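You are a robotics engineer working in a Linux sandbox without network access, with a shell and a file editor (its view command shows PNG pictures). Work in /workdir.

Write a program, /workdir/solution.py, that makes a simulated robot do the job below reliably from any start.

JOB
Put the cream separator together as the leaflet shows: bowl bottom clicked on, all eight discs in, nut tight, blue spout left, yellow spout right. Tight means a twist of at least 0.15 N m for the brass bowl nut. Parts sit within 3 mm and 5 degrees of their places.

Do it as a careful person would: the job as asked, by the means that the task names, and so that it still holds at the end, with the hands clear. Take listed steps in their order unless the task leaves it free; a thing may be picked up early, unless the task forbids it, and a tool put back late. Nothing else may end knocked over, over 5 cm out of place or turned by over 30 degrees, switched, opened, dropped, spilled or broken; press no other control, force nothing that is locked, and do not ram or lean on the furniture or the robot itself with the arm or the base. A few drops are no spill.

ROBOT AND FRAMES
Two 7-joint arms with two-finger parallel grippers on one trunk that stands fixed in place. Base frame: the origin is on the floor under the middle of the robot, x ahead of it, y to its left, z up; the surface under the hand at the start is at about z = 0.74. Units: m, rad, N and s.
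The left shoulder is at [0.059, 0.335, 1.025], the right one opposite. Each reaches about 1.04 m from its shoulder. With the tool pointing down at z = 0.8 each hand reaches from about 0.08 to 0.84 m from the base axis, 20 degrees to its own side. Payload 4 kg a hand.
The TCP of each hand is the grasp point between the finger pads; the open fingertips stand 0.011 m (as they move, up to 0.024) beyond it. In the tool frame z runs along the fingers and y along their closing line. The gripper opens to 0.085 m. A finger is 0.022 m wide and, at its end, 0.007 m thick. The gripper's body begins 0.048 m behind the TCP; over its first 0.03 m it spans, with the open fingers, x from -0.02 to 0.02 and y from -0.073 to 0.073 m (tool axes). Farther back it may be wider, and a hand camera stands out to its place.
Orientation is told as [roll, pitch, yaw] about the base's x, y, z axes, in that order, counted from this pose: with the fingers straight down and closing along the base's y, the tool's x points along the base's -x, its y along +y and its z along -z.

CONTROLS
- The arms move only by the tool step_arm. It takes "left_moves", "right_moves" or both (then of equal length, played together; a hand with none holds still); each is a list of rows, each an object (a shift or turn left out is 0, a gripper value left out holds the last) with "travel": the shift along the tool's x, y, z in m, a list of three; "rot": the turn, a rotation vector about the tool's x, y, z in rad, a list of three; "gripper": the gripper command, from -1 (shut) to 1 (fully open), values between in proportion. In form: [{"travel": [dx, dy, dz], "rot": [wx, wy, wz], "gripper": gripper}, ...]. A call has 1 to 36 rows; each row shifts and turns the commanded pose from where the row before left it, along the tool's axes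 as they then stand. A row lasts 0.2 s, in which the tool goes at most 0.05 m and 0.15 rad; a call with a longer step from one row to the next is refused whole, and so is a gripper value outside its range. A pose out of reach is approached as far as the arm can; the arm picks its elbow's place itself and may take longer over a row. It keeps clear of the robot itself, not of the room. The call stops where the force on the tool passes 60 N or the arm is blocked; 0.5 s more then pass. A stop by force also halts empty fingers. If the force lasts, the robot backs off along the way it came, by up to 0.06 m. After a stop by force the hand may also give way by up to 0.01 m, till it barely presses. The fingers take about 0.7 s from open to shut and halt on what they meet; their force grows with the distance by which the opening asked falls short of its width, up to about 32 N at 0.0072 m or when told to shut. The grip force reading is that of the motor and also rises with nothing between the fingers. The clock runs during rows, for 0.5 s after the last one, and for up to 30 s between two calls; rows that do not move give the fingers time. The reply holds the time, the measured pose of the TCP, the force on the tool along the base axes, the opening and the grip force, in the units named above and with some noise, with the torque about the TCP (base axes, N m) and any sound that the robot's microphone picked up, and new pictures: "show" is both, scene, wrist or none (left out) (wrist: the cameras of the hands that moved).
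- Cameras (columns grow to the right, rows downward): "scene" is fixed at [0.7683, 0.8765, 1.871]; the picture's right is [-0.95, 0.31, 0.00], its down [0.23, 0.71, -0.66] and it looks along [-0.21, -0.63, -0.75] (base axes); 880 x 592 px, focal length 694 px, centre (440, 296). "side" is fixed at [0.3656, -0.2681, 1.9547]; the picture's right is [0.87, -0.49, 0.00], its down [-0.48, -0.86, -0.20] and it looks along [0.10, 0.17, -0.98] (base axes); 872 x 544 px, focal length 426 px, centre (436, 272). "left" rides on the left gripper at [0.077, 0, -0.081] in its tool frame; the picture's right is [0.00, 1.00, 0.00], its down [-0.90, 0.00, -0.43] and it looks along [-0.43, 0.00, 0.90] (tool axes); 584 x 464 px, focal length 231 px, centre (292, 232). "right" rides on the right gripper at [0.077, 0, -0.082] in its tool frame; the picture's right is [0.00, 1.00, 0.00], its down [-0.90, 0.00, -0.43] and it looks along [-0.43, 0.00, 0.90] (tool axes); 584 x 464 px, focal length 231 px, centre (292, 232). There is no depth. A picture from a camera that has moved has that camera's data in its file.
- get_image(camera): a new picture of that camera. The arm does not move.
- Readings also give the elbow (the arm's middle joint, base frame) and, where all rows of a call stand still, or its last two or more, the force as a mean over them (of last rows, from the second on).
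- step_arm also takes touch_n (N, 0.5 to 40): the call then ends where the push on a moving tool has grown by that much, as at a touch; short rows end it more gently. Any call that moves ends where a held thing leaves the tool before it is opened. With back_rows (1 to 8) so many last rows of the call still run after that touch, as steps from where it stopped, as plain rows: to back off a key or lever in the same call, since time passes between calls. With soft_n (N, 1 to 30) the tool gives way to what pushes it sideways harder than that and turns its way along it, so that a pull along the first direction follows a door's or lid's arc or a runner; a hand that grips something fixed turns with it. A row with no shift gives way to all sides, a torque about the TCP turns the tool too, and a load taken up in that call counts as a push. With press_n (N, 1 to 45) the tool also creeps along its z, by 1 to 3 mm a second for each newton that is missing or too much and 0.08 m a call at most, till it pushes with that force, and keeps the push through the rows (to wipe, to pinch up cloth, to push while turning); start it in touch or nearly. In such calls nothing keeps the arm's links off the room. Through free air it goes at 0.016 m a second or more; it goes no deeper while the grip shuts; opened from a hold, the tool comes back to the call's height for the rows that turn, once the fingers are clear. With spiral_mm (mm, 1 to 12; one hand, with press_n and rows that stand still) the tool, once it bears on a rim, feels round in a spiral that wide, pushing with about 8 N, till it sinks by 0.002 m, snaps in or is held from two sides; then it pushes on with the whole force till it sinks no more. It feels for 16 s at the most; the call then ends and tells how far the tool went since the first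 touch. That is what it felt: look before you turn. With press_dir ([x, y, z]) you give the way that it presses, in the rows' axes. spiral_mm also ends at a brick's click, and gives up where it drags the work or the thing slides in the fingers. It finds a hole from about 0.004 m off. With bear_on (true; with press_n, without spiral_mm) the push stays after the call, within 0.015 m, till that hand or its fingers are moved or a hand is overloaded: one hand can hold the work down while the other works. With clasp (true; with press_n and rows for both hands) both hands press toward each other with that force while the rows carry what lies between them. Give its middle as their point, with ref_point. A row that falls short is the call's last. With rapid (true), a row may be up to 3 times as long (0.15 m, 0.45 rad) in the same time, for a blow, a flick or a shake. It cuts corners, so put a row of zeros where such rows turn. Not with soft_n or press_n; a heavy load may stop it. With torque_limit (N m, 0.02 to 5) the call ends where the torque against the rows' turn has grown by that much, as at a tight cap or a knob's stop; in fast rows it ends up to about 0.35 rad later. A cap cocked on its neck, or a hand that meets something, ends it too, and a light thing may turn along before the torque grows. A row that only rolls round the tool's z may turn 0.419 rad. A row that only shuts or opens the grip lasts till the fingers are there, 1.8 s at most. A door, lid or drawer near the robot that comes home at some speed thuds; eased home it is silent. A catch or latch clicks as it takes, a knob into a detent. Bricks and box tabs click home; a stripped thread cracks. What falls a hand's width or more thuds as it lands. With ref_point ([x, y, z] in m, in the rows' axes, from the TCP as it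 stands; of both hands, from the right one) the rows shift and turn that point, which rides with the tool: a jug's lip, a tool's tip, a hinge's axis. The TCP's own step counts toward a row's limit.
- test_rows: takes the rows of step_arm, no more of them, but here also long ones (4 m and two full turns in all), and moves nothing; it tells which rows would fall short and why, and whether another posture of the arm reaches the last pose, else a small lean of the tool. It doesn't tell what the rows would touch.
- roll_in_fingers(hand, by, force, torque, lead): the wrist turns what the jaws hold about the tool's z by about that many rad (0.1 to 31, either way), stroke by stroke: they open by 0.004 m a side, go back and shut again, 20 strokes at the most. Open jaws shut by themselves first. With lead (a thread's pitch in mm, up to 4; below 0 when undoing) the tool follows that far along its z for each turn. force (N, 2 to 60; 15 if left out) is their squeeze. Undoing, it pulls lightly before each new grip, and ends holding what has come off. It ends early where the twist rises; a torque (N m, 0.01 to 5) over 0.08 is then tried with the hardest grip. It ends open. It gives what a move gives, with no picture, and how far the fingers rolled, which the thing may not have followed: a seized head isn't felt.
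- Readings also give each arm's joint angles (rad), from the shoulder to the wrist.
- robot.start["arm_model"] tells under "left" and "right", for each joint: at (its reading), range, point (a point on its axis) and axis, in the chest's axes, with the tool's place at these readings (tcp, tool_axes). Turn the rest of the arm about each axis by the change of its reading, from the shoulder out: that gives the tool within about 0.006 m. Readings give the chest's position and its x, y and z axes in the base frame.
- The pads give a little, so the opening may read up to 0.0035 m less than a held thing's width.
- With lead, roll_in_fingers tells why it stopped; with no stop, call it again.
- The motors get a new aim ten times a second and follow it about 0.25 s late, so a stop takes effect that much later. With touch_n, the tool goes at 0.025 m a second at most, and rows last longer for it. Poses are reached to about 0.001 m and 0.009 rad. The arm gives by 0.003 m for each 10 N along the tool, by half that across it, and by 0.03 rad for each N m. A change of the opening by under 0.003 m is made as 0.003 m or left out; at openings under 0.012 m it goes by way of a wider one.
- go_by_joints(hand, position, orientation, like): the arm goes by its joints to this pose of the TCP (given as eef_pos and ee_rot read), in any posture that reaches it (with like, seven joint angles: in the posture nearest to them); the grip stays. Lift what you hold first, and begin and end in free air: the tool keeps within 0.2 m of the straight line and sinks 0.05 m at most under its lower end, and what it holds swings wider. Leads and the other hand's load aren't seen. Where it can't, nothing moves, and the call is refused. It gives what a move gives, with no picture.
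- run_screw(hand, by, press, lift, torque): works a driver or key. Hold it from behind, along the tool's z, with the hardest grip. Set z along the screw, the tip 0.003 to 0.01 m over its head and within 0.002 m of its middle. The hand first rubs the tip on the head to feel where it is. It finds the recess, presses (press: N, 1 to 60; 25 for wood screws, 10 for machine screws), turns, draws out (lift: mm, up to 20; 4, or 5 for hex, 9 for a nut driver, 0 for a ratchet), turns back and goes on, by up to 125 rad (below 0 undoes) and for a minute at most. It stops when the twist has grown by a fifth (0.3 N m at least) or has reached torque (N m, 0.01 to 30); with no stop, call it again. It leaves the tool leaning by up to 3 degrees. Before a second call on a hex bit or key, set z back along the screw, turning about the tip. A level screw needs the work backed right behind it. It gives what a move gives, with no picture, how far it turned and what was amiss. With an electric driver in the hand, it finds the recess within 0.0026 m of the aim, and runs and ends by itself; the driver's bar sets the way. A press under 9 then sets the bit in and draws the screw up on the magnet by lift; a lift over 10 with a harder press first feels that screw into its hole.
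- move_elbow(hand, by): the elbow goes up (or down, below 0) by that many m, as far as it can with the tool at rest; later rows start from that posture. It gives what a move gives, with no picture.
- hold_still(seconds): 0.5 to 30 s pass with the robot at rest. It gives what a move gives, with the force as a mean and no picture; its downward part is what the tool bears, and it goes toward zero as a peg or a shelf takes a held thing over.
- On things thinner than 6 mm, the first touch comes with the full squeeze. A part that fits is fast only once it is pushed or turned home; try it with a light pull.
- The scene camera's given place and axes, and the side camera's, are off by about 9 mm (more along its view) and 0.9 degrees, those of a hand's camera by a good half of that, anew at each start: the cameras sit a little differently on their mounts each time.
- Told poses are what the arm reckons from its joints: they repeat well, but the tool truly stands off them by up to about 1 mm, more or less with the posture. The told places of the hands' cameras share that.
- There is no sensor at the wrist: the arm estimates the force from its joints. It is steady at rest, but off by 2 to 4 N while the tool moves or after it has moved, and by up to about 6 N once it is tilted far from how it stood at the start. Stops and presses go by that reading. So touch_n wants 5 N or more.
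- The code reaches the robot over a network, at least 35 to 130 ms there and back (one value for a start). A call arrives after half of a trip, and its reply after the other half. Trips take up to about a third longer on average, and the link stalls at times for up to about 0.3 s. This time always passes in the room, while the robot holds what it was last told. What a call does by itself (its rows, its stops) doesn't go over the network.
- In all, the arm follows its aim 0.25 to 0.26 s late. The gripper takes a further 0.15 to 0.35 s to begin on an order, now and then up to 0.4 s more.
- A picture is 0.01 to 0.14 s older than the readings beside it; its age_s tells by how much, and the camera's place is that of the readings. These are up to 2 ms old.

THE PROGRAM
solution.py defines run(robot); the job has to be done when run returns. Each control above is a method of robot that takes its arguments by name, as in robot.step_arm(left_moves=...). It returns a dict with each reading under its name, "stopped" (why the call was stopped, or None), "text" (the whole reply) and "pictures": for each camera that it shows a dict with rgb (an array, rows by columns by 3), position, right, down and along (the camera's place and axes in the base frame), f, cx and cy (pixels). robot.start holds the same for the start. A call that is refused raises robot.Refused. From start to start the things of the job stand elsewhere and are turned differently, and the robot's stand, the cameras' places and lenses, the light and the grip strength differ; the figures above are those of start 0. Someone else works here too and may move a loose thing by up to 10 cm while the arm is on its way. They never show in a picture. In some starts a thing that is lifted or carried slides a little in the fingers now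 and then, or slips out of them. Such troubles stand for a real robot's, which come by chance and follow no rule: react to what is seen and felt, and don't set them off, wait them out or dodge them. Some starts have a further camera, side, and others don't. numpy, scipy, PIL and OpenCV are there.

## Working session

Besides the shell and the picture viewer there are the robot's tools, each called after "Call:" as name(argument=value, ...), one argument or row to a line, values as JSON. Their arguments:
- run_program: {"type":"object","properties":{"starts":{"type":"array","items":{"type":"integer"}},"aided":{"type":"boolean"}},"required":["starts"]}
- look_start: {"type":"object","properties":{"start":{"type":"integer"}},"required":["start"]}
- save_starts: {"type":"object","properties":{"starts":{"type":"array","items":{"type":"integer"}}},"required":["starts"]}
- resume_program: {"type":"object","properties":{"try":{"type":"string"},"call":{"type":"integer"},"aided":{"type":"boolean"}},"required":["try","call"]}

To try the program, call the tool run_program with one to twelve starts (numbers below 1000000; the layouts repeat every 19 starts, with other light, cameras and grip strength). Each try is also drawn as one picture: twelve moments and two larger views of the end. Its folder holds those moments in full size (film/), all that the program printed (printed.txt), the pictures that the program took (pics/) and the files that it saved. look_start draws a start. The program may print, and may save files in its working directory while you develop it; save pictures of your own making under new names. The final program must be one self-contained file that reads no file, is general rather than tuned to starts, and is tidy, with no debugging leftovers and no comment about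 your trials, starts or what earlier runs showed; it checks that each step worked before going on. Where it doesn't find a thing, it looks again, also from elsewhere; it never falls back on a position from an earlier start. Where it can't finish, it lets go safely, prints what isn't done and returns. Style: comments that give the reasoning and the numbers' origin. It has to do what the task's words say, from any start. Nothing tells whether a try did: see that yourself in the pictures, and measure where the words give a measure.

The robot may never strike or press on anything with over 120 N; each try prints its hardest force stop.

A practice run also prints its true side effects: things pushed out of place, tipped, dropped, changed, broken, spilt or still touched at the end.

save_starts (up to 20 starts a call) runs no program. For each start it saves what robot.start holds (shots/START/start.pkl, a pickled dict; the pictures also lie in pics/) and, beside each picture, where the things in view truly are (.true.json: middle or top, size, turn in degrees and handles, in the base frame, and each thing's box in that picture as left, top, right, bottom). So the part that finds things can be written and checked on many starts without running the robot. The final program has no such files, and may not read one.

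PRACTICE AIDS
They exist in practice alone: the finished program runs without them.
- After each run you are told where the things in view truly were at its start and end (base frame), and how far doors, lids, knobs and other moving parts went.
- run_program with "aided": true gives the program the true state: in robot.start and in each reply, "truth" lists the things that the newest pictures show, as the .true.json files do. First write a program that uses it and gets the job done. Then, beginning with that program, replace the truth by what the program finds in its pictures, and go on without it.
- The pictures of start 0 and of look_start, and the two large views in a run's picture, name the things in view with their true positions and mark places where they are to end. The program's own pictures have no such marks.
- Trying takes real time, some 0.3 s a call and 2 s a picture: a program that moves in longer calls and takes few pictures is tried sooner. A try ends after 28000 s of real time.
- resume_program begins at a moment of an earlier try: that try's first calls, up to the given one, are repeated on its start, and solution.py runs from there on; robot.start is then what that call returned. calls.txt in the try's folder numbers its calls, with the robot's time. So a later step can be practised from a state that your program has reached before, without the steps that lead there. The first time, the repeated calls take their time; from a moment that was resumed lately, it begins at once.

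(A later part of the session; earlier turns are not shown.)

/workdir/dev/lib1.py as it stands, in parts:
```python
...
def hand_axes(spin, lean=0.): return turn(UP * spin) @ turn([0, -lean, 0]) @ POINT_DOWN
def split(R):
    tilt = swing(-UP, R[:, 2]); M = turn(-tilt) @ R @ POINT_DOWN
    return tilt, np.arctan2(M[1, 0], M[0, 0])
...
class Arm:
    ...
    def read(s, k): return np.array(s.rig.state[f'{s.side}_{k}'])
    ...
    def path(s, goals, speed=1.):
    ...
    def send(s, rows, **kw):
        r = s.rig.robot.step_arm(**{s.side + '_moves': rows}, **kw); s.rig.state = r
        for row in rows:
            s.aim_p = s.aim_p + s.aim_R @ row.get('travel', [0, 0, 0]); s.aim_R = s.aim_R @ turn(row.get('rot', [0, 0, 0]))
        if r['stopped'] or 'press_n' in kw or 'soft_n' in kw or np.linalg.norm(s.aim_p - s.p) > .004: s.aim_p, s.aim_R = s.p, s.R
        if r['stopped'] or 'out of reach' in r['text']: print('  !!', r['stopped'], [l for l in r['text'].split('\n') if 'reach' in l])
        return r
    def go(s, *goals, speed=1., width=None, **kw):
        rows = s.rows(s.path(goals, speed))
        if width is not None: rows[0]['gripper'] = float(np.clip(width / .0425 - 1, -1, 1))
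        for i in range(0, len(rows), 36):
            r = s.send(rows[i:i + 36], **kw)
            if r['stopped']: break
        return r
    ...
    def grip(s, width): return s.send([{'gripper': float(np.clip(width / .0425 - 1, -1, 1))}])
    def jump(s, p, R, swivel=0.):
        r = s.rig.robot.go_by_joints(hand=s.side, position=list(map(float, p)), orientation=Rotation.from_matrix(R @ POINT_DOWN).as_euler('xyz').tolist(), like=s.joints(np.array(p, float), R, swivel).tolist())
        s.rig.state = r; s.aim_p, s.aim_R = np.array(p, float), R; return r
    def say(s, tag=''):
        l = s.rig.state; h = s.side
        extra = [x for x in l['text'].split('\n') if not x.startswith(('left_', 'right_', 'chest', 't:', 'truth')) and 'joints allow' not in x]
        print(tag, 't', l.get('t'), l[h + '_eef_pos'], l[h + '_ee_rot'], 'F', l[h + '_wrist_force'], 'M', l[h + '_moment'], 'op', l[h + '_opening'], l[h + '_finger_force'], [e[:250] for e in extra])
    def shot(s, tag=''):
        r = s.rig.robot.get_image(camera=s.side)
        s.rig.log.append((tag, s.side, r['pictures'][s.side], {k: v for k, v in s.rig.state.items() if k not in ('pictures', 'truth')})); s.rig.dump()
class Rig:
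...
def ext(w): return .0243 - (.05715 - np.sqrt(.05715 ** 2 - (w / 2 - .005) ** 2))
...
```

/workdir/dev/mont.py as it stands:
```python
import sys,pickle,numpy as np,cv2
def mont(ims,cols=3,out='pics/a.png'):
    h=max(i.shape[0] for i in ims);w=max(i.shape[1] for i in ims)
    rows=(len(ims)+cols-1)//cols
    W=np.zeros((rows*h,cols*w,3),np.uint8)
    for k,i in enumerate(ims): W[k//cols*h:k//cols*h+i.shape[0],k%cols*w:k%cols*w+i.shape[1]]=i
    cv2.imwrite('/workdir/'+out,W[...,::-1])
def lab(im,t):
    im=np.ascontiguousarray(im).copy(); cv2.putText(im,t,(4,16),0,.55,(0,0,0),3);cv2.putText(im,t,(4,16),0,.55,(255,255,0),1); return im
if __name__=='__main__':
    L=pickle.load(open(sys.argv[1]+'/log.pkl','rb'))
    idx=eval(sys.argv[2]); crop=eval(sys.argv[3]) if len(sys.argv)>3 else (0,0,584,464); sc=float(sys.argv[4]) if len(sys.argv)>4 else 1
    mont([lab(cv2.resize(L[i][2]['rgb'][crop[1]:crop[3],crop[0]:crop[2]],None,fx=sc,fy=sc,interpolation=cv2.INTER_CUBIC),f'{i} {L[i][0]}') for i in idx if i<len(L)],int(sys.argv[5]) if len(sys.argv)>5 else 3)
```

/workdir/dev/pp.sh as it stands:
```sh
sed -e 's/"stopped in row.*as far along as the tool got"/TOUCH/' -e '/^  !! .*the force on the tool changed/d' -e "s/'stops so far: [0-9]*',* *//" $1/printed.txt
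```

View /workdir/pics/a.png

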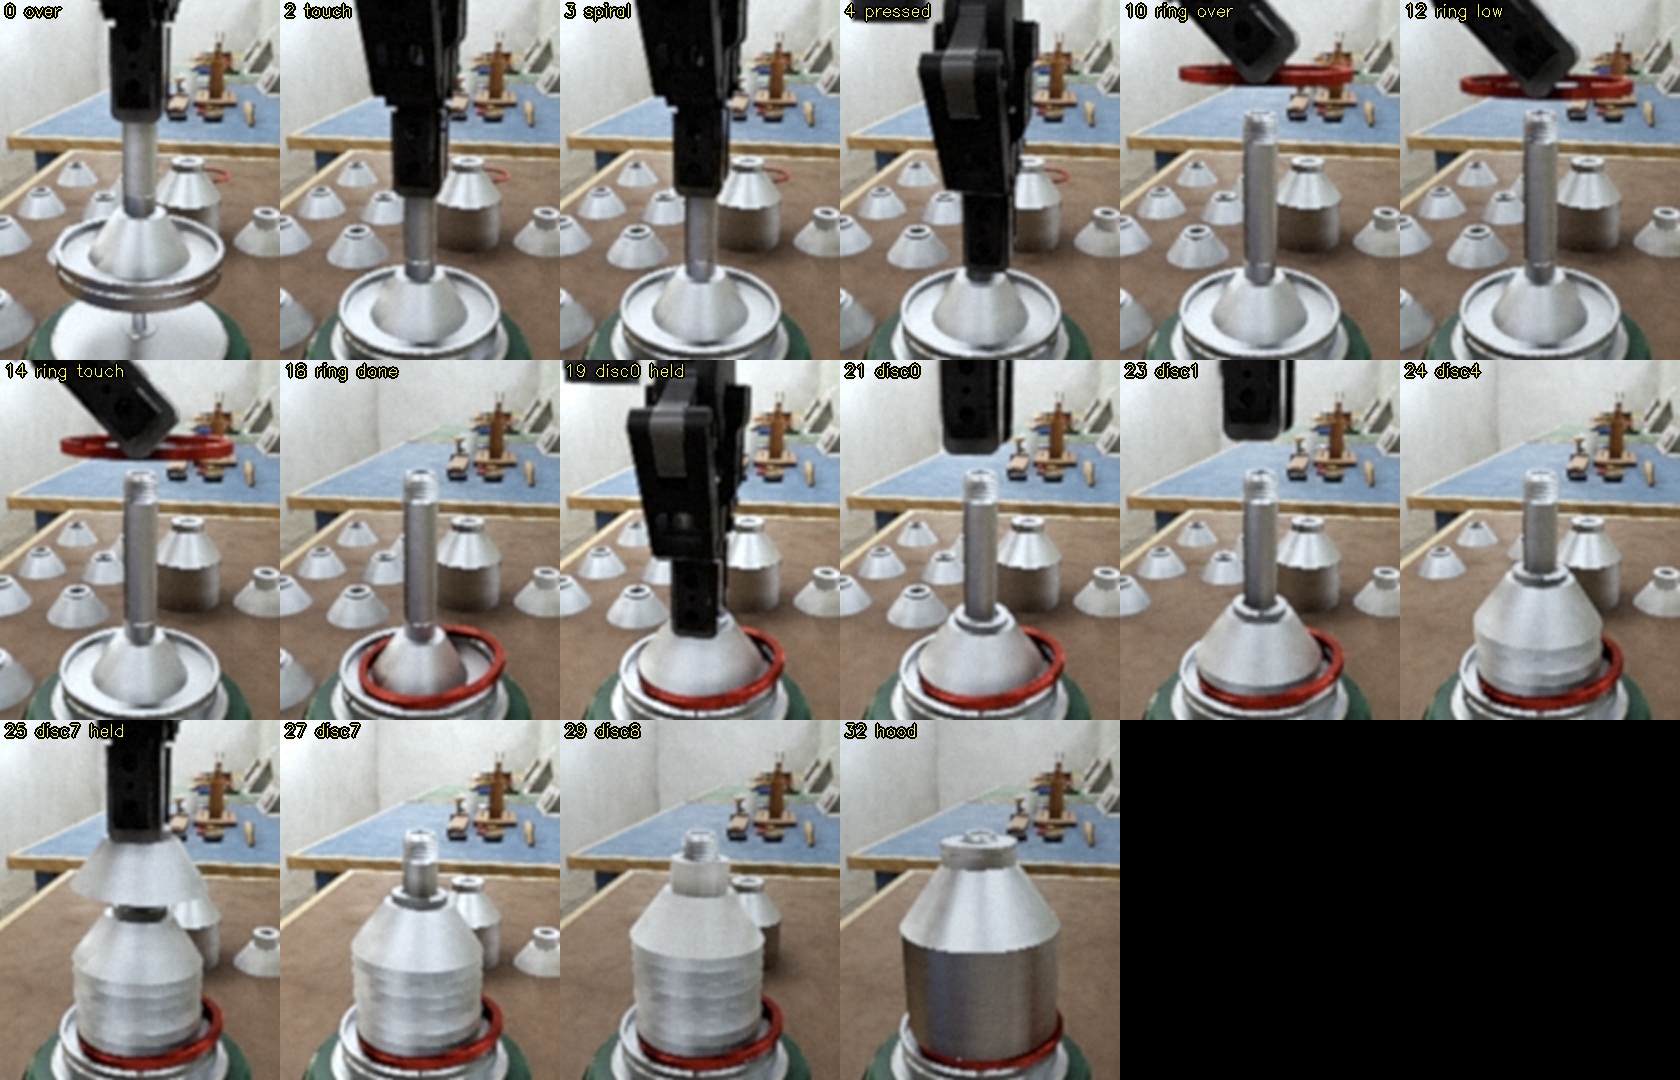

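View /workdir/pics/c.png

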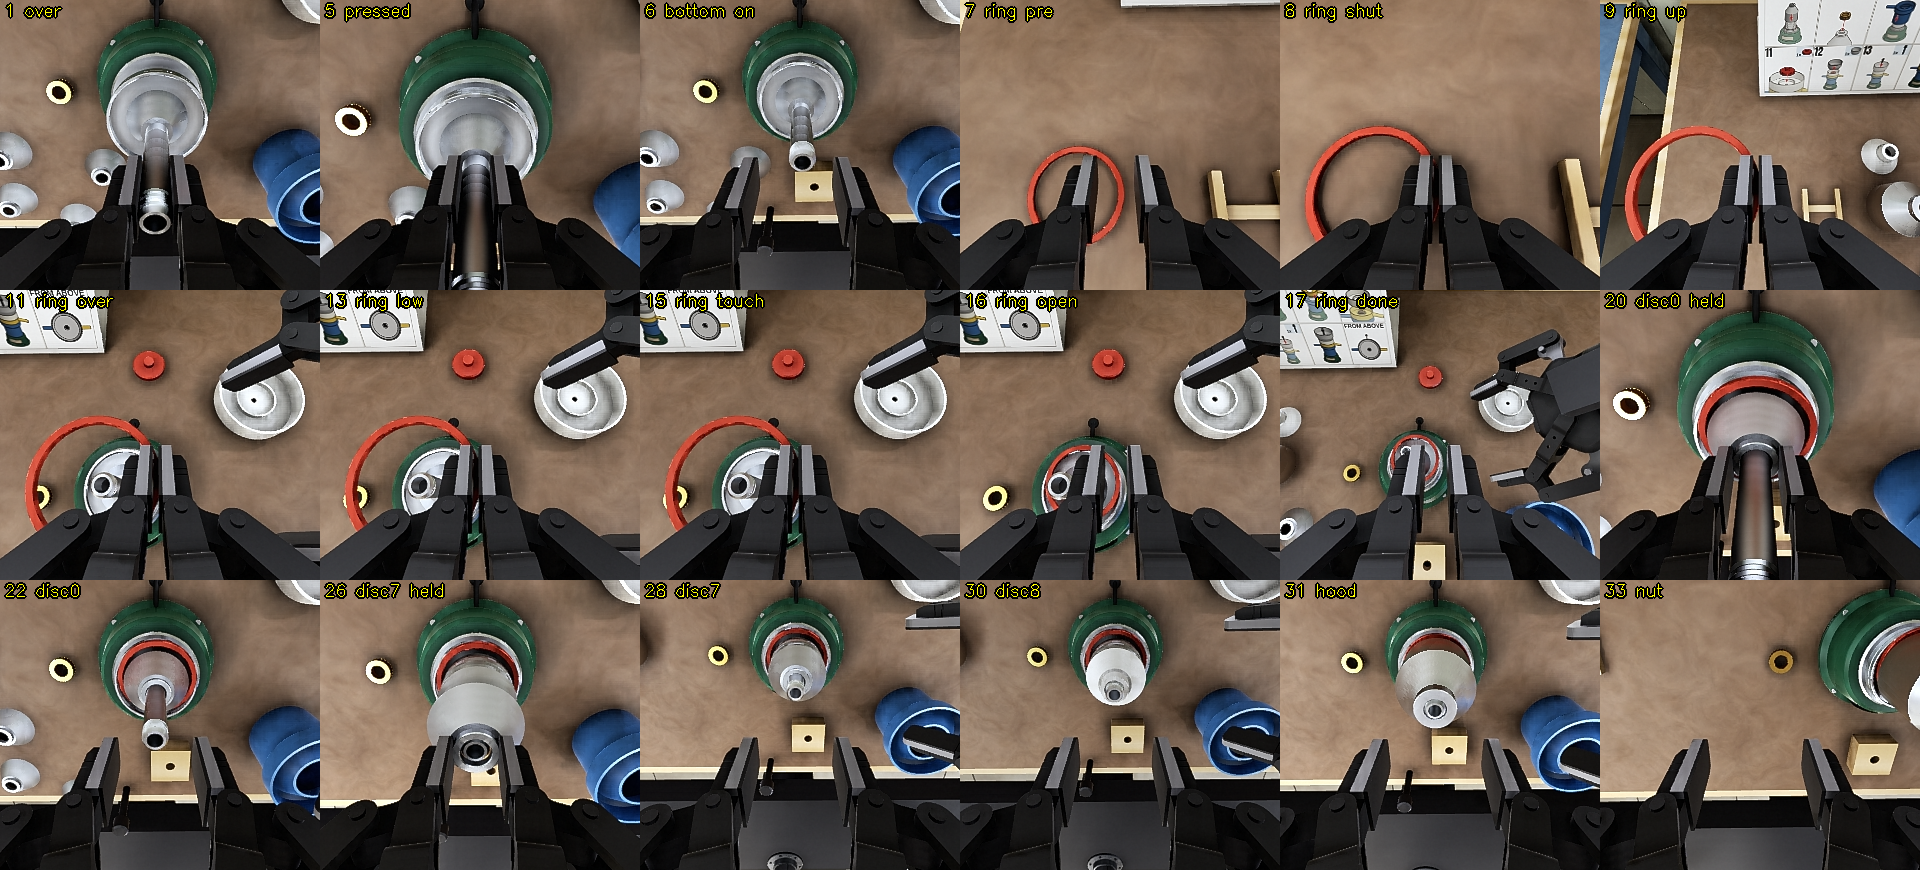

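```bash
cd /workdir
cat dev/lib1.py > solution.py; cat >> solution.py <<'EOF'
def run(robot):
    g = Rig(robot); L, R = g.left, g.right
    D = np.radians
    R.jump([.4, -.4, 1.1], hand_axes(D(-120)))
    L.jump([.4, .3, 1.1], hand_axes(D(-160)))
    Rg = hand_axes(D(180))
    def truth(): return robot.get_image(camera='left')['truth']
    def near(T, c): return min([t for t in T if t['name'] == 'separator disc'], key=lambda t: np.linalg.norm(np.array(t['centre'][:2]) - c[:2]))
    T0 = robot.start['truth']
    known = [t['centre'] for t in T0]
    ds = [np.array(t['centre']) for t in T0 if t['name'] == 'separator disc']
    for i, c in enumerate(ds):
        L.go((np.r_[L.p[:2], .95], Rg), (np.r_[c[:2], .95], Rg), (np.r_[c[:2], .83], Rg), width=.04)
        T = truth()
        for t in T:
            if min(np.linalg.norm(np.array(t['centre']) - k) for k in known) > .006: print('MOVED before', i, t['name'], t['centre'], t['tilt']); known.append(t['centre'])
        c = np.array(near(T, c)['centre']); p = np.r_[c[:2], .7862]
        L.go((np.r_[c[:2], .80], Rg)); L.go((p, Rg), touch_n=8); L.grip(0); w = L.read('opening'); t0 = g.state['t']
        r = L.go((np.r_[c[:2], .95], Rg), (np.r_[c[:2] + [.0, -.12], .95], Rg), (np.r_[c[:2], .95], Rg), (np.r_[c[:2], .81], Rg))
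        t = near(truth(), L.p)
        print(i, c[:2], 'w', w, L.read('opening'), 'dt', round(r['t'] - t0, 1), 'in hand', (np.array(t['centre']) - L.p + [0, 0, .0332]).round(4), t['tilt'], 'lift', round(L.p[2] - .7862, 3), [x for x in r['text'].split('\n') if 'heard' in x])
        if r['stopped']:
            L.say('LOST'); L.shot('lost'); print(near(truth(), L.p)); continue
        L.go((p - [0, 0, .002], Rg), touch_n=6); L.grip(.04)
EOF
sed -i "s/if r\['stopped'\] or 'out of reach' in r\['text'\]: print/if (r['stopped'] and 'as was asked' not in r['stopped']) or 'out of reach' in r['text']: print/" solution.py dev/lib1.py
```

```text
(no output)
```

Call:
run_program(
  starts=[0,1,2,3,4,5,7,8],
  aided=true,
)

```text
start 0: the program ran to its end; ended at 117 s after 74 calls; force stops 0; side effects: none; picture: runs/007_start0/film.png
truly, at the start (base frame, m): red rubber ring middle [0.745, 0.288, 0.742], turned -81.0 degrees; separator disc middle [0.444, -0.046, 0.753], turned 99.0 degrees; separator disc middle [0.454, 0.143, 0.753], turned -173.0 degrees; separator disc middle [0.426, 0.234, 0.753], turned -94.0 degrees; separator disc middle [0.494, 0.368, 0.753], turned 121.0 degrees; separator disc middle [0.542, -0.039, 0.753], turned -163.0 degrees; separator disc middle [0.54, 0.102, 0.753], turned -94.0 degrees; separator disc middle [0.523, 0.232, 0.753], turned -7.0 degrees; separator disc middle [0.619, 0.344, 0.753], turned -34.0 degrees; white top disc middle [0.772, 0.171, 0.758], turned -125.0 degrees; separator bowl hood middle [0.648, 0.144, 0.784], turned -91.0 degrees; blue skim spout middle [0.467, -0.339, 0.786], turned -112.0 degrees; yellow cream spout middle [0.504, -0.588, 0.756], turned -107.0 degrees; white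 float chamber middle [0.806, -0.314, 0.76], turned -18.0 degrees; red float middle [0.76, -0.12, 0.75], turned -51.0 degrees; steel milk tank middle [0.676, -0.552, 0.773], turned 87.0 degrees
truly, at the end (base frame, m): red rubber ring middle [0.745, 0.288, 0.742], turned -81.0 degrees; separator disc middle [0.445, -0.047, 0.753], turned 99.0 degrees; separator disc middle [0.454, 0.142, 0.753], turned -172.0 degrees; separator disc middle [0.427, 0.233, 0.753], turned -94.0 degrees; separator disc middle [0.495, 0.368, 0.753], turned 120.0 degrees; separator disc middle [0.543, -0.041, 0.753], turned -157.0 degrees; separator disc middle [0.541, 0.101, 0.753], turned -95.0 degrees; separator disc middle [0.523, 0.231, 0.753], turned -14.0 degrees; separator disc middle [0.619, 0.344, 0.753], turned -33.0 degrees; white top disc middle [0.772, 0.171, 0.758], turned -125.0 degrees; separator bowl hood middle [0.648, 0.144, 0.784], turned -91.0 degrees; blue skim spout middle [0.467, -0.339, 0.786], turned -112.0 degrees; yellow cream spout middle [0.504, -0.588, 0.756], turned -107.0 degrees; white float chamber middle [0.806, -0.314, 0.76], turned -18.0 degrees; red float middle [0.76, -0.12, 0.75], turned -51.0 degrees; steel milk tank middle [0.676, -0.552, 0.773], turned 87.0 degrees
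0 [ 0.444 -0.046] w 0.0257 0.0257 dt 3.4 in hand [ 0.0006 -0.0007 -0.0001] 0 lift 0.024 []
1 [0.454 0.143] w 0.0257 0.0257 dt 3.4 in hand [-0.0005 -0.0005  0.0006] 0 lift 0.023 []
2 [0.426 0.234] w 0.0259 0.0259 dt 3.4 in hand [0.     0.0001 0.0005] 0 lift 0.023 []
3 [0.494 0.368] w 0.0251 0.0251 dt 3.4 in hand [ 0.0006 -0.0006 -0.0009] 0 lift 0.024 []
4 [ 0.542 -0.039] w 0.024 0.024 dt 3.8 in hand [ 0.0006 -0.0005  0.0006] 0 lift 0.023 []
5 [0.54  0.102] w 0.0259 0.0259 dt 3.4 in hand [-0.0001  0.      0.0005] 0 lift 0.022 []
6 [0.523 0.232] w 0.0257 0.0251 dt 3.4 in hand [-0.0001  0.      0.0006] 0 lift 0.023 []
7 [0.619 0.344] w 0.0251 0.0251 dt 3.3 in hand [-0.0003 -0.0004 -0.0004] 0 lift 0.023 []

start 1: the program ran to its end; ended at 114 s after 74 calls; force stops 0; side effects: none; picture: runs/007_start1/film.png
truly, at the start (base frame, m): red rubber ring middle [0.52, 0.374, 0.742], turned 166.0 degrees; separator disc middle [0.39, -0.07, 0.753], turned -86.0 degrees; separator disc middle [0.417, 0.018, 0.753], turned -77.0 degrees; separator disc middle [0.391, 0.144, 0.753], turned -2.0 degrees; separator disc middle [0.398, 0.256, 0.753], turned -158.0 degrees; separator disc middle [0.51, -0.015, 0.753], turned -92.0 degrees; separator disc middle [0.514, 0.096, 0.753], turned -93.0 degrees; separator disc middle [0.505, 0.181, 0.753], turned -90.0 degrees; separator disc middle [0.503, 0.263, 0.753], turned -90.0 degrees; white top disc middle [0.633, 0.123, 0.758], turned -89.0 degrees; separator bowl hood middle [0.704, 0.245, 0.784], turned 95.0 degrees; blue skim spout middle [0.439, -0.368, 0.786], turned -86.0 degrees; yellow cream spout middle [0.454, -0.577, 0.756], turned -48.0 degrees; white float chamber middle [0.731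, -0.245, 0.76], turned -73.0 degrees; red float middle [0.578, -0.32, 0.75], turned -68.0 degrees; steel milk tank middle [0.703, -0.47, 0.773], turned -145.0 degrees
truly, at the end (base frame, m): red rubber ring middle [0.52, 0.374, 0.742], turned 166.0 degrees; separator disc middle [0.39, -0.071, 0.753], turned -86.0 degrees; separator disc middle [0.418, 0.018, 0.753], turned -77.0 degrees; separator disc middle [0.391, 0.144, 0.753], turned -1.0 degrees; separator disc middle [0.399, 0.256, 0.753], turned -158.0 degrees; separator disc middle [0.509, -0.015, 0.753], turned -92.0 degrees; separator disc middle [0.514, 0.096, 0.753], turned -93.0 degrees; separator disc middle [0.505, 0.181, 0.753], turned -90.0 degrees; separator disc middle [0.503, 0.263, 0.753], turned -90.0 degrees; white top disc middle [0.633, 0.123, 0.758], turned -89.0 degrees; separator bowl hood middle [0.704, 0.245, 0.784], turned 95.0 degrees; blue skim spout middle [0.439, -0.368, 0.786], turned -86.0 degrees; yellow cream spout middle [0.454, -0.577, 0.756], turned -48.0 degrees; white float chamber middle [0.731, -0.245, 0.76], turned -73.0 degrees; red float middle [0.578, -0.32, 0.75], turned -68.0 degrees; steel milk tank middle [0.703, -0.47, 0.773], turned -145.0 degrees
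0 [ 0.39 -0.07] w 0.0259 0.0259 dt 3.3 in hand [-0.001   0.0002 -0.0002] 0 lift 0.024 []
1 [0.417 0.018] w 0.0252 0.0252 dt 3.4 in hand [-0.0001  0.0004 -0.0003] 0 lift 0.023 []
2 [0.391 0.144] w 0.0259 0.0259 dt 3.3 in hand [ 0.0006 -0.0002  0.0008] 0 lift 0.023 []
3 [0.398 0.256] w 0.0241 0.0241 dt 3.4 in hand [ 0.0008 -0.0007  0.0003] 0 lift 0.024 []
4 [ 0.51  -0.015] w 0.0259 0.0259 dt 3.4 in hand [-0.001  0.    -0.   ] 0 lift 0.023 []
5 [0.514 0.096] w 0.0259 0.0259 dt 3.4 in hand [-0.0011  0.0001 -0.0004] 0 lift 0.024 []
6 [0.505 0.181] w 0.0259 0.0259 dt 3.3 in hand [-0.0004  0.0004  0.0004] 0 lift 0.024 []
7 [0.503 0.263] w 0.0259 0.0259 dt 3.4 in hand [ 0.0003 -0.0001  0.0008] 0 lift 0.023 []

start 2: the program ran to its end; ended at 116 s after 74 calls; force stops 0; side effects: none; picture: runs/007_start2/film.png
truly, at the start (base frame, m): red rubber ring middle [0.779, 0.324, 0.742], turned 161.0 degrees; separator disc middle [0.456, 0.047, 0.753], turned -137.0 degrees; separator disc middle [0.463, 0.138, 0.753], turned -90.0 degrees; separator disc middle [0.472, 0.216, 0.753], turned -96.0 degrees; separator disc middle [0.448, 0.357, 0.753], turned -112.0 degrees; separator disc middle [0.585, 0.057, 0.753], turned -91.0 degrees; separator disc middle [0.553, 0.152, 0.753], turned -91.0 degrees; separator disc middle [0.555, 0.231, 0.753], turned -90.0 degrees; separator disc middle [0.547, 0.341, 0.753], turned -97.0 degrees; white top disc middle [0.739, 0.11, 0.758], turned 173.0 degrees; separator bowl hood middle [0.64, 0.201, 0.784], turned -89.0 degrees; blue skim spout middle [0.482, -0.262, 0.786], turned -82.0 degrees; yellow cream spout middle [0.524, -0.555, 0.756], turned -137.0 degrees; white float chamber middle [0.854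, -0.166, 0.76], turned 19.0 degrees; red float middle [0.684, -0.194, 0.75], turned 99.0 degrees; steel milk tank middle [0.759, -0.427, 0.773], turned 155.0 degrees
truly, at the end (base frame, m): red rubber ring middle [0.779, 0.324, 0.742], turned 161.0 degrees; separator disc middle [0.456, 0.046, 0.753], turned -143.0 degrees; separator disc middle [0.464, 0.138, 0.753], turned -90.0 degrees; separator disc middle [0.472, 0.215, 0.753], turned -96.0 degrees; separator disc middle [0.448, 0.357, 0.753], turned -112.0 degrees; separator disc middle [0.585, 0.056, 0.753], turned -91.0 degrees; separator disc middle [0.554, 0.151, 0.753], turned -91.0 degrees; separator disc middle [0.555, 0.23, 0.753], turned -90.0 degrees; separator disc middle [0.547, 0.341, 0.753], turned -97.0 degrees; white top disc middle [0.739, 0.11, 0.758], turned 173.0 degrees; separator bowl hood middle [0.64, 0.201, 0.784], turned -89.0 degrees; blue skim spout middle [0.482, -0.262, 0.786], turned -82.0 degrees; yellow cream spout middle [0.524, -0.555, 0.756], turned -137.0 degrees; white float chamber middle [0.854, -0.166, 0.76], turned 19.0 degrees; red float middle [0.684, -0.194, 0.75], turned 99.0 degrees; steel milk tank middle [0.759, -0.427, 0.773], turned 155.0 degrees
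0 [0.456 0.047] w 0.026 0.0255 dt 3.4 in hand [-0.0003 -0.0003  0.0007] 0 lift 0.023 []
1 [0.463 0.138] w 0.026 0.026 dt 3.4 in hand [0.0007 0.     0.0002] 0 lift 0.023 []
2 [0.472 0.216] w 0.0255 0.0255 dt 3.4 in hand [ 0.0002 -0.0006  0.0005] 0 lift 0.023 []
3 [0.448 0.357] w 0.024 0.024 dt 3.4 in hand [-0.0004  0.0001  0.0008] 0 lift 0.023 []
4 [0.585 0.057] w 0.026 0.026 dt 3.4 in hand [-0.0002 -0.0003 -0.0005] 0 lift 0.024 []
5 [0.553 0.152] w 0.026 0.026 dt 3.4 in hand [-0.0001 -0.0006  0.0003] 0 lift 0.024 []
6 [0.555 0.231] w 0.026 0.026 dt 3.4 in hand [-0.0003 -0.0006  0.0007] 0 lift 0.023 []
7 [0.547 0.341] w 0.0255 0.0255 dt 3.3 in hand [-0.0001 -0.0001 -0.0001] 0 lift 0.023 []

start 3: the program ran to its end; ended at 120 s after 74 calls; force stops 0; side effects: none; picture: runs/007_start3/film.png
truly, at the start (base frame, m): red rubber ring middle [0.681, 0.457, 0.748], turned -86.0 degrees; separator disc middle [0.454, 0.115, 0.753], turned -58.0 degrees; separator disc middle [0.454, 0.216, 0.753], turned 122.0 degrees; separator disc middle [0.446, 0.348, 0.753], turned -88.0 degrees; separator disc middle [0.441, 0.444, 0.753], turned -133.0 degrees; separator disc middle [0.566, 0.141, 0.753], turned -130.0 degrees; separator disc middle [0.562, 0.24, 0.753], turned -80.0 degrees; separator disc middle [0.565, 0.34, 0.753], turned -79.0 degrees; separator disc middle [0.553, 0.473, 0.753], turned -51.0 degrees; white top disc middle [0.773, 0.256, 0.758], turned -5.0 degrees; separator bowl hood middle [0.672, 0.273, 0.784], turned -66.0 degrees; blue skim spout middle [0.488, -0.188, 0.786], turned -80.0 degrees; yellow cream spout middle [0.567, -0.351, 0.756], turned 22.0 degrees; white float chamber middle [0.729, -0.17, 0.76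], turned -171.0 degrees; red float middle [0.78, -0.006, 0.75], turned -122.0 degrees; steel milk tank middle [0.876, -0.356, 0.773], turned 166.0 degrees
truly, at the end (base frame, m): red rubber ring middle [0.681, 0.457, 0.748], turned -86.0 degrees; separator disc middle [0.454, 0.115, 0.753], turned -58.0 degrees; separator disc middle [0.454, 0.216, 0.753], turned 122.0 degrees; separator disc middle [0.446, 0.348, 0.753], turned -88.0 degrees; separator disc middle [0.441, 0.444, 0.753], turned -133.0 degrees; separator disc middle [0.566, 0.141, 0.753], turned -130.0 degrees; separator disc middle [0.563, 0.24, 0.753], turned -80.0 degrees; separator disc middle [0.564, 0.34, 0.753], turned -78.0 degrees; separator disc middle [0.553, 0.473, 0.753], turned -51.0 degrees; white top disc middle [0.773, 0.256, 0.758], turned -5.0 degrees; separator bowl hood middle [0.672, 0.273, 0.784], turned -66.0 degrees; blue skim spout middle [0.488, -0.188, 0.786], turned -80.0 degrees; yellow cream spout middle [0.567, -0.351, 0.756], turned 22.0 degrees; white float chamber middle [0.729, -0.17, 0.76], turned -171.0 degrees; red float middle [0.78, -0.006, 0.75], turned -122.0 degrees; steel milk tank middle [0.876, -0.356, 0.773], turned 166.0 degrees
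0 [0.454 0.115] w 0.0252 0.0252 dt 3.4 in hand [-0.0004  0.0003  0.0003] 0 lift 0.024 []
1 [0.454 0.216] w 0.0252 0.0252 dt 3.5 in hand [-0.0001  0.     -0.0004] 0 lift 0.023 []
2 [0.446 0.348] w 0.0261 0.0261 dt 3.7 in hand [-0.0011 -0.0003 -0.0005] 0 lift 0.023 []
3 [0.441 0.444] w 0.0261 0.0261 dt 3.5 in hand [-0.0004  0.0007 -0.0009] 0 lift 0.024 []
4 [0.566 0.141] w 0.0255 0.0255 dt 3.5 in hand [-0.0012 -0.0004 -0.0006] 0 lift 0.024 []
5 [0.562 0.24 ] w 0.0255 0.0255 dt 3.5 in hand [-0.0002  0.      0.0007] 0 lift 0.023 []
6 [0.565 0.34 ] w 0.0255 0.0255 dt 3.4 in hand [-0.0009  0.      0.0004] 0 lift 0.024 []
7 [0.553 0.473] w 0.0255 0.0255 dt 3.4 in hand [-0.0023 -0.0002 -0.0002] 0 lift 0.024 []

start 4: the program ran to its end; ended at 115 s after 74 calls; force stops 0; side effects: none; picture: runs/007_start4/film.png
truly, at the start (base frame, m): red rubber ring middle [0.628, 0.366, 0.742], turned -131.0 degrees; separator disc middle [0.364, 0.092, 0.753], turned 4.0 degrees; separator disc middle [0.369, 0.202, 0.753], turned -92.0 degrees; separator disc middle [0.344, 0.291, 0.753], turned -93.0 degrees; separator disc middle [0.342, 0.398, 0.753], turned -89.0 degrees; separator disc middle [0.467, 0.081, 0.753], turned -138.0 degrees; separator disc middle [0.463, 0.189, 0.753], turned -95.0 degrees; separator disc middle [0.463, 0.294, 0.753], turned -95.0 degrees; separator disc middle [0.486, 0.431, 0.753], turned -88.0 degrees; white top disc middle [0.671, 0.202, 0.758], turned 163.0 degrees; separator bowl hood middle [0.561, 0.203, 0.784], turned 97.0 degrees; blue skim spout middle [0.415, -0.191, 0.786], turned -2.0 degrees; yellow cream spout middle [0.434, -0.477, 0.756], turned -158.0 degrees; white float chamber middle [0.729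, -0.186, 0.76], turned -85.0 degrees; red float middle [0.592, -0.182, 0.75], turned -80.0 degrees; steel milk tank middle [0.623, -0.409, 0.773], turned 90.0 degrees
truly, at the end (base frame, m): red rubber ring middle [0.628, 0.366, 0.742], turned -131.0 degrees; separator disc middle [0.363, 0.092, 0.753], turned 5.0 degrees; separator disc middle [0.369, 0.203, 0.753], turned -92.0 degrees; separator disc middle [0.344, 0.291, 0.753], turned -93.0 degrees; separator disc middle [0.342, 0.398, 0.753], turned -89.0 degrees; separator disc middle [0.467, 0.081, 0.753], turned -138.0 degrees; separator disc middle [0.463, 0.191, 0.753], turned -95.0 degrees; separator disc middle [0.463, 0.294, 0.753], turned -95.0 degrees; separator disc middle [0.485, 0.432, 0.753], turned -88.0 degrees; white top disc middle [0.671, 0.202, 0.758], turned 163.0 degrees; separator bowl hood middle [0.561, 0.203, 0.784], turned 97.0 degrees; blue skim spout middle [0.415, -0.191, 0.786], turned -2.0 degrees; yellow cream spout middle [0.434, -0.477, 0.756], turned -158.0 degrees; white float chamber middle [0.729, -0.186, 0.76], turned -85.0 degrees; red float middle [0.592, -0.182, 0.75], turned -80.0 degrees; steel milk tank middle [0.623, -0.409, 0.773], turned 90.0 degrees
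0 [0.364 0.092] w 0.0258 0.0258 dt 3.4 in hand [-0.0007  0.0012  0.0003] 0 lift 0.024 []
1 [0.369 0.202] w 0.0258 0.0258 dt 3.4 in hand [-0.0003  0.0004  0.0003] 0 lift 0.024 []
2 [0.344 0.291] w 0.0258 0.0258 dt 3.5 in hand [-0.0004  0.     -0.0007] 0 lift 0.024 []
3 [0.342 0.398] w 0.0258 0.0258 dt 3.4 in hand [ 0.0004  0.0005 -0.0002] 0 lift 0.023 []
4 [0.467 0.081] w 0.0258 0.0258 dt 3.3 in hand [-0.0011  0.0006 -0.0004] 0 lift 0.023 []
5 [0.463 0.189] w 0.0255 0.0255 dt 3.5 in hand [ 0.0008  0.0012 -0.0005] 0 lift 0.023 []
6 [0.463 0.294] w 0.0255 0.0255 dt 3.4 in hand [ 0.0004  0.0008 -0.0004] 0 lift 0.024 []
7 [0.486 0.431] w 0.0258 0.0258 dt 3.4 in hand [ 0.      0.0008 -0.0004] 0 lift 0.023 []

start 5: the program ran to its end; ended at 117 s after 74 calls; force stops 0; side effects: none; picture: runs/007_start5/film.png
truly, at the start (base frame, m): red rubber ring middle [0.695, 0.303, 0.742], turned 74.0 degrees; separator disc middle [0.374, 0.039, 0.753], turned -92.0 degrees; separator disc middle [0.388, 0.128, 0.753], turned -85.0 degrees; separator disc middle [0.401, 0.242, 0.753], turned -92.0 degrees; separator disc middle [0.447, 0.421, 0.753], turned -126.0 degrees; separator disc middle [0.519, 0.054, 0.753], turned -14.0 degrees; separator disc middle [0.487, 0.149, 0.753], turned -89.0 degrees; separator disc middle [0.505, 0.231, 0.753], turned -90.0 degrees; separator disc middle [0.49, 0.319, 0.753], turned -59.0 degrees; white top disc middle [0.71, 0.122, 0.758], turned -41.0 degrees; separator bowl hood middle [0.593, 0.185, 0.784], turned -90.0 degrees; blue skim spout middle [0.427, -0.235, 0.786], turned -96.0 degrees; yellow cream spout middle [0.504, -0.533, 0.756], turned 95.0 degrees; white float chamber middle [0.811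, -0.192, 0.76], turned -139.0 degrees; red float middle [0.631, -0.231, 0.75], turned -137.0 degrees; steel milk tank middle [0.694, -0.466, 0.773], turned 38.0 degrees
truly, at the end (base frame, m): red rubber ring middle [0.695, 0.303, 0.742], turned 74.0 degrees; separator disc middle [0.375, 0.038, 0.753], turned -92.0 degrees; separator disc middle [0.388, 0.127, 0.753], turned -85.0 degrees; separator disc middle [0.401, 0.242, 0.753], turned -92.0 degrees; separator disc middle [0.447, 0.421, 0.753], turned -126.0 degrees; separator disc middle [0.519, 0.054, 0.753], turned -14.0 degrees; separator disc middle [0.487, 0.149, 0.753], turned -89.0 degrees; separator disc middle [0.505, 0.231, 0.753], turned -90.0 degrees; separator disc middle [0.49, 0.318, 0.753], turned -59.0 degrees; white top disc middle [0.71, 0.122, 0.758], turned -41.0 degrees; separator bowl hood middle [0.593, 0.185, 0.784], turned -90.0 degrees; blue skim spout middle [0.427, -0.235, 0.786], turned -96.0 degrees; yellow cream spout middle [0.504, -0.533, 0.756], turned 95.0 degrees; white float chamber middle [0.811, -0.192, 0.76], turned -139.0 degrees; red float middle [0.631, -0.231, 0.75], turned -137.0 degrees; steel milk tank middle [0.694, -0.466, 0.773], turned 38.0 degrees
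0 [0.374 0.039] w 0.0261 0.0261 dt 3.4 in hand [ 0.0005 -0.0008  0.0002] 0 lift 0.024 []
1 [0.388 0.128] w 0.0261 0.0261 dt 3.4 in hand [-0.0008 -0.0001  0.0006] 0 lift 0.023 []
2 [0.401 0.242] w 0.0261 0.0261 dt 3.4 in hand [ 0.0017 -0.0003 -0.0002] 0 lift 0.023 []
3 [0.447 0.421] w 0.0255 0.0255 dt 3.4 in hand [-0.0004 -0.0002  0.0004] 0 lift 0.024 []
4 [0.519 0.054] w 0.0252 0.0252 dt 3.5 in hand [-0.0002 -0.0001 -0.0004] 0 lift 0.023 []
5 [0.487 0.149] w 0.0261 0.0261 dt 3.4 in hand [-0.0005  0.0001 -0.0002] 0 lift 0.024 []
6 [0.505 0.231] w 0.0261 0.0261 dt 3.4 in hand [ 0.0003  0.0002 -0.0006] 0 lift 0.024 []
7 [0.49  0.319] w 0.0252 0.0252 dt 3.4 in hand [0.0008 0.0005 0.0005] 0 lift 0.023 []

start 7: the program ran to its end; ended at 106 s after 74 calls; force stops 0; side effects: none; picture: runs/007_start7/film.png
truly, at the start (base frame, m): red rubber ring middle [0.617, 0.406, 0.742], turned -137.0 degrees; separator disc middle [0.363, 0.085, 0.753], turned 93.0 degrees; separator disc middle [0.367, 0.181, 0.753], turned -97.0 degrees; separator disc middle [0.362, 0.293, 0.753], turned -98.0 degrees; separator disc middle [0.354, 0.391, 0.753], turned 19.0 degrees; separator disc middle [0.45, 0.086, 0.753], turned -89.0 degrees; separator disc middle [0.46, 0.191, 0.753], turned -87.0 degrees; separator disc middle [0.455, 0.291, 0.753], turned -92.0 degrees; separator disc middle [0.446, 0.426, 0.753], turned -80.0 degrees; white top disc middle [0.677, 0.249, 0.758], turned 86.0 degrees; separator bowl hood middle [0.555, 0.241, 0.784], turned -95.0 degrees; blue skim spout middle [0.394, -0.2, 0.786], turned 107.0 degrees; yellow cream spout middle [0.425, -0.444, 0.756], turned 22.0 degrees; white float chamber middle [0.768, -0.032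, 0.76], turned 126.0 degrees; red float middle [0.545, -0.152, 0.75], turned -67.0 degrees; steel milk tank middle [0.66, -0.312, 0.773], turned 10.0 degrees
truly, at the end (base frame, m): red rubber ring middle [0.617, 0.406, 0.742], turned -137.0 degrees; separator disc middle [0.363, 0.086, 0.753], turned 93.0 degrees; separator disc middle [0.349, 0.189, 0.753], turned -95.0 degrees; separator disc middle [0.361, 0.293, 0.753], turned -98.0 degrees; separator disc middle [0.353, 0.391, 0.753], turned 23.0 degrees; separator disc middle [0.45, 0.086, 0.753], turned -89.0 degrees; separator disc middle [0.46, 0.191, 0.753], turned -87.0 degrees; separator disc middle [0.455, 0.291, 0.753], turned -92.0 degrees; separator disc middle [0.446, 0.426, 0.753], turned -80.0 degrees; white top disc middle [0.677, 0.249, 0.758], turned 86.0 degrees; separator bowl hood middle [0.555, 0.241, 0.784], turned -95.0 degrees; blue skim spout middle [0.394, -0.2, 0.786], turned 107.0 degrees; yellow cream spout middle [0.425, -0.444, 0.756], turned 22.0 degrees; white float chamber middle [0.768, -0.032, 0.76], turned 126.0 degrees; red float middle [0.545, -0.152, 0.75], turned -67.0 degrees; steel milk tank middle [0.66, -0.312, 0.773], turned 10.0 degrees
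0 [0.363 0.085] w 0.0261 0.0261 dt 3.3 in hand [-0.0001  0.0003 -0.0004] 0 lift 0.023 []
  !! stopped in row 3 (left hand): the held thing left the tool; the commanded pose is now the measured one []
1 [0.367 0.181] w 0.0 0.0 dt 0.9 in hand [-0.0189  0.0085 -0.0836] 0 lift 0.084 []
LOST t 31.1 [0.3679, 0.1805, 0.8698] [-0.002, 0.0, 3.138] F [-1.1, -0.1, 0.3] M [0.02, -0.18, 0.0] op 0.0 25.2 ['stopped in row 3 (left hand): the held thing left the tool; the commanded pose is now the measured one']
{'name': 'separator disc', 'centre': [0.349, 0.189, 0.753], 'size': [0.063, 0.061, 0.026], 'yaw': -95.0, 'tilt': 0, 'foot_top_z': [0.74, 0.766]}
MOVED before 2 separator disc [0.349, 0.189, 0.753] 0
2 [0.362 0.293] w 0.0255 0.0255 dt 3.3 in hand [-0.0011  0.     -0.0001] 0 lift 0.024 []
3 [0.354 0.391] w 0.024 0.024 dt 3.4 in hand [-0.0004 -0.0007 -0.    ] 0 lift 0.024 []
4 [0.45  0.086] w 0.0261 0.0261 dt 3.5 in hand [-0.0012 -0.0001 -0.0003] 0 lift 0.023 []
5 [0.46  0.191] w 0.0261 0.0261 dt 3.3 in hand [-0.0009  0.0001 -0.    ] 0 lift 0.024 []
6 [0.455 0.291] w 0.0261 0.0261 dt 3.4 in hand [ 0.0003 -0.0002  0.0003] 0 lift 0.024 []
7 [0.446 0.426] w 0.0255 0.0255 dt 3.5 in hand [ 0.0005 -0.0007  0.0003] 0 lift 0.023 []

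start 8: the program ran to its end; ended at 113 s after 74 calls; force stops 0; side effects: none; picture: runs/007_start8/film.png
truly, at the start (base frame, m): red rubber ring middle [0.546, 0.29, 0.745], turned 3.0 degrees; separator disc middle [0.364, 0.038, 0.753], turned -114.0 degrees; separator disc middle [0.367, 0.144, 0.753], turned -88.0 degrees; separator disc middle [0.373, 0.23, 0.753], turned -90.0 degrees; separator disc middle [0.372, 0.316, 0.753], turned -96.0 degrees; separator disc middle [0.463, 0.039, 0.753], turned -84.0 degrees; separator disc middle [0.456, 0.144, 0.753], turned -89.0 degrees; separator disc middle [0.456, 0.272, 0.753], turned -95.0 degrees; separator disc middle [0.523, 0.464, 0.753], turned 33.0 degrees; white top disc middle [0.604, 0.174, 0.758], turned -79.0 degrees; separator bowl hood middle [0.655, 0.334, 0.784], turned -149.0 degrees; blue skim spout middle [0.394, -0.282, 0.786], turned -79.0 degrees; yellow cream spout middle [0.405, -0.498, 0.756], turned -125.0 degrees; white float chamber middle [0.654, -0.18, 0.76], turned 92.0 degrees; red float middle [0.539, -0.313, 0.75], turned -168.0 degrees; steel milk tank middle [0.642, -0.461, 0.773], turned -117.0 degrees
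truly, at the end (base frame, m): red rubber ring middle [0.546, 0.29, 0.745], turned 3.0 degrees; separator disc middle [0.364, 0.038, 0.753], turned -113.0 degrees; separator disc middle [0.367, 0.144, 0.753], turned -88.0 degrees; separator disc middle [0.373, 0.229, 0.753], turned -90.0 degrees; separator disc middle [0.373, 0.316, 0.753], turned -97.0 degrees; separator disc middle [0.463, 0.039, 0.753], turned -83.0 degrees; separator disc middle [0.455, 0.144, 0.753], turned -89.0 degrees; separator disc middle [0.456, 0.271, 0.753], turned -96.0 degrees; separator disc middle [0.522, 0.464, 0.753], turned 21.0 degrees; white top disc middle [0.604, 0.174, 0.758], turned -79.0 degrees; separator bowl hood middle [0.655, 0.334, 0.784], turned -149.0 degrees; blue skim spout middle [0.394, -0.282, 0.786], turned -79.0 degrees; yellow cream spout middle [0.405, -0.498, 0.756], turned -125.0 degrees; white float chamber middle [0.654, -0.18, 0.76], turned 92.0 degrees; red float middle [0.539, -0.313, 0.75], turned -168.0 degrees; steel milk tank middle [0.642, -0.461, 0.773], turned -117.0 degrees
0 [0.364 0.038] w 0.0242 0.0242 dt 3.4 in hand [-0.0002  0.0001 -0.0007] 0 lift 0.024 []
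1 [0.367 0.144] w 0.0261 0.0261 dt 3.3 in hand [0.0005 0.0001 0.0004] 0 lift 0.024 []
2 [0.373 0.23 ] w 0.0261 0.0261 dt 3.3 in hand [-0.0009 -0.0004 -0.0002] 0 lift 0.023 []
3 [0.372 0.316] w 0.0257 0.0257 dt 3.3 in hand [ 0.0001 -0.0004  0.0004] 0 lift 0.024 []
4 [0.463 0.039] w 0.0257 0.0257 dt 3.5 in hand [-0.0003 -0.0004 -0.0003] 0 lift 0.023 []
5 [0.456 0.144] w 0.0261 0.0261 dt 3.3 in hand [-0.0003  0.     -0.0003] 0 lift 0.023 []
6 [0.456 0.272] w 0.0257 0.0257 dt 3.5 in hand [-0.0005 -0.0003 -0.0002] 0 lift 0.023 []
7 [0.523 0.464] w 0.0254 0.0254 dt 3.3 in hand [-0.001  -0.0015 -0.0005] 0 lift 0.023 []
```

```bash
cd /workdir; sed -n 10,22p runs/007_start7/calls.txt; ls runs/007_start7/pics | grep png | head -12; python3 - <<'EOF'
import sys,glob; sys.path.insert(0,'dev')
from mont import *
fs=sorted(glob.glob('runs/007_start7/pics/0[0-9][0-9]_left.png'))[1:7]
mont([lab(cv2.imread(f)[110:400,132:452,::-1],f[-12:]) for f in fs],6)
EOF
```

```text
10 23.2 s step_arm
11 24.3 s step_arm
12 26.9 s step_arm
13 27.0 s get_image
14 27.8 s step_arm
15 28.9 s step_arm
16 30.2 s step_arm
17 31.1 s step_arm
18 31.2 s get_image
19 31.2 s get_image
20 31.3 s get_image
21 33.5 s step_arm
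22 33.5 s get_image
000_left.png
000_right.png
000_scene.png
000_side.png
005_left.png
011_left.png
016_left.png
022_left.png
023_left.png
024_left.png
026_left.png
033_left.png
```

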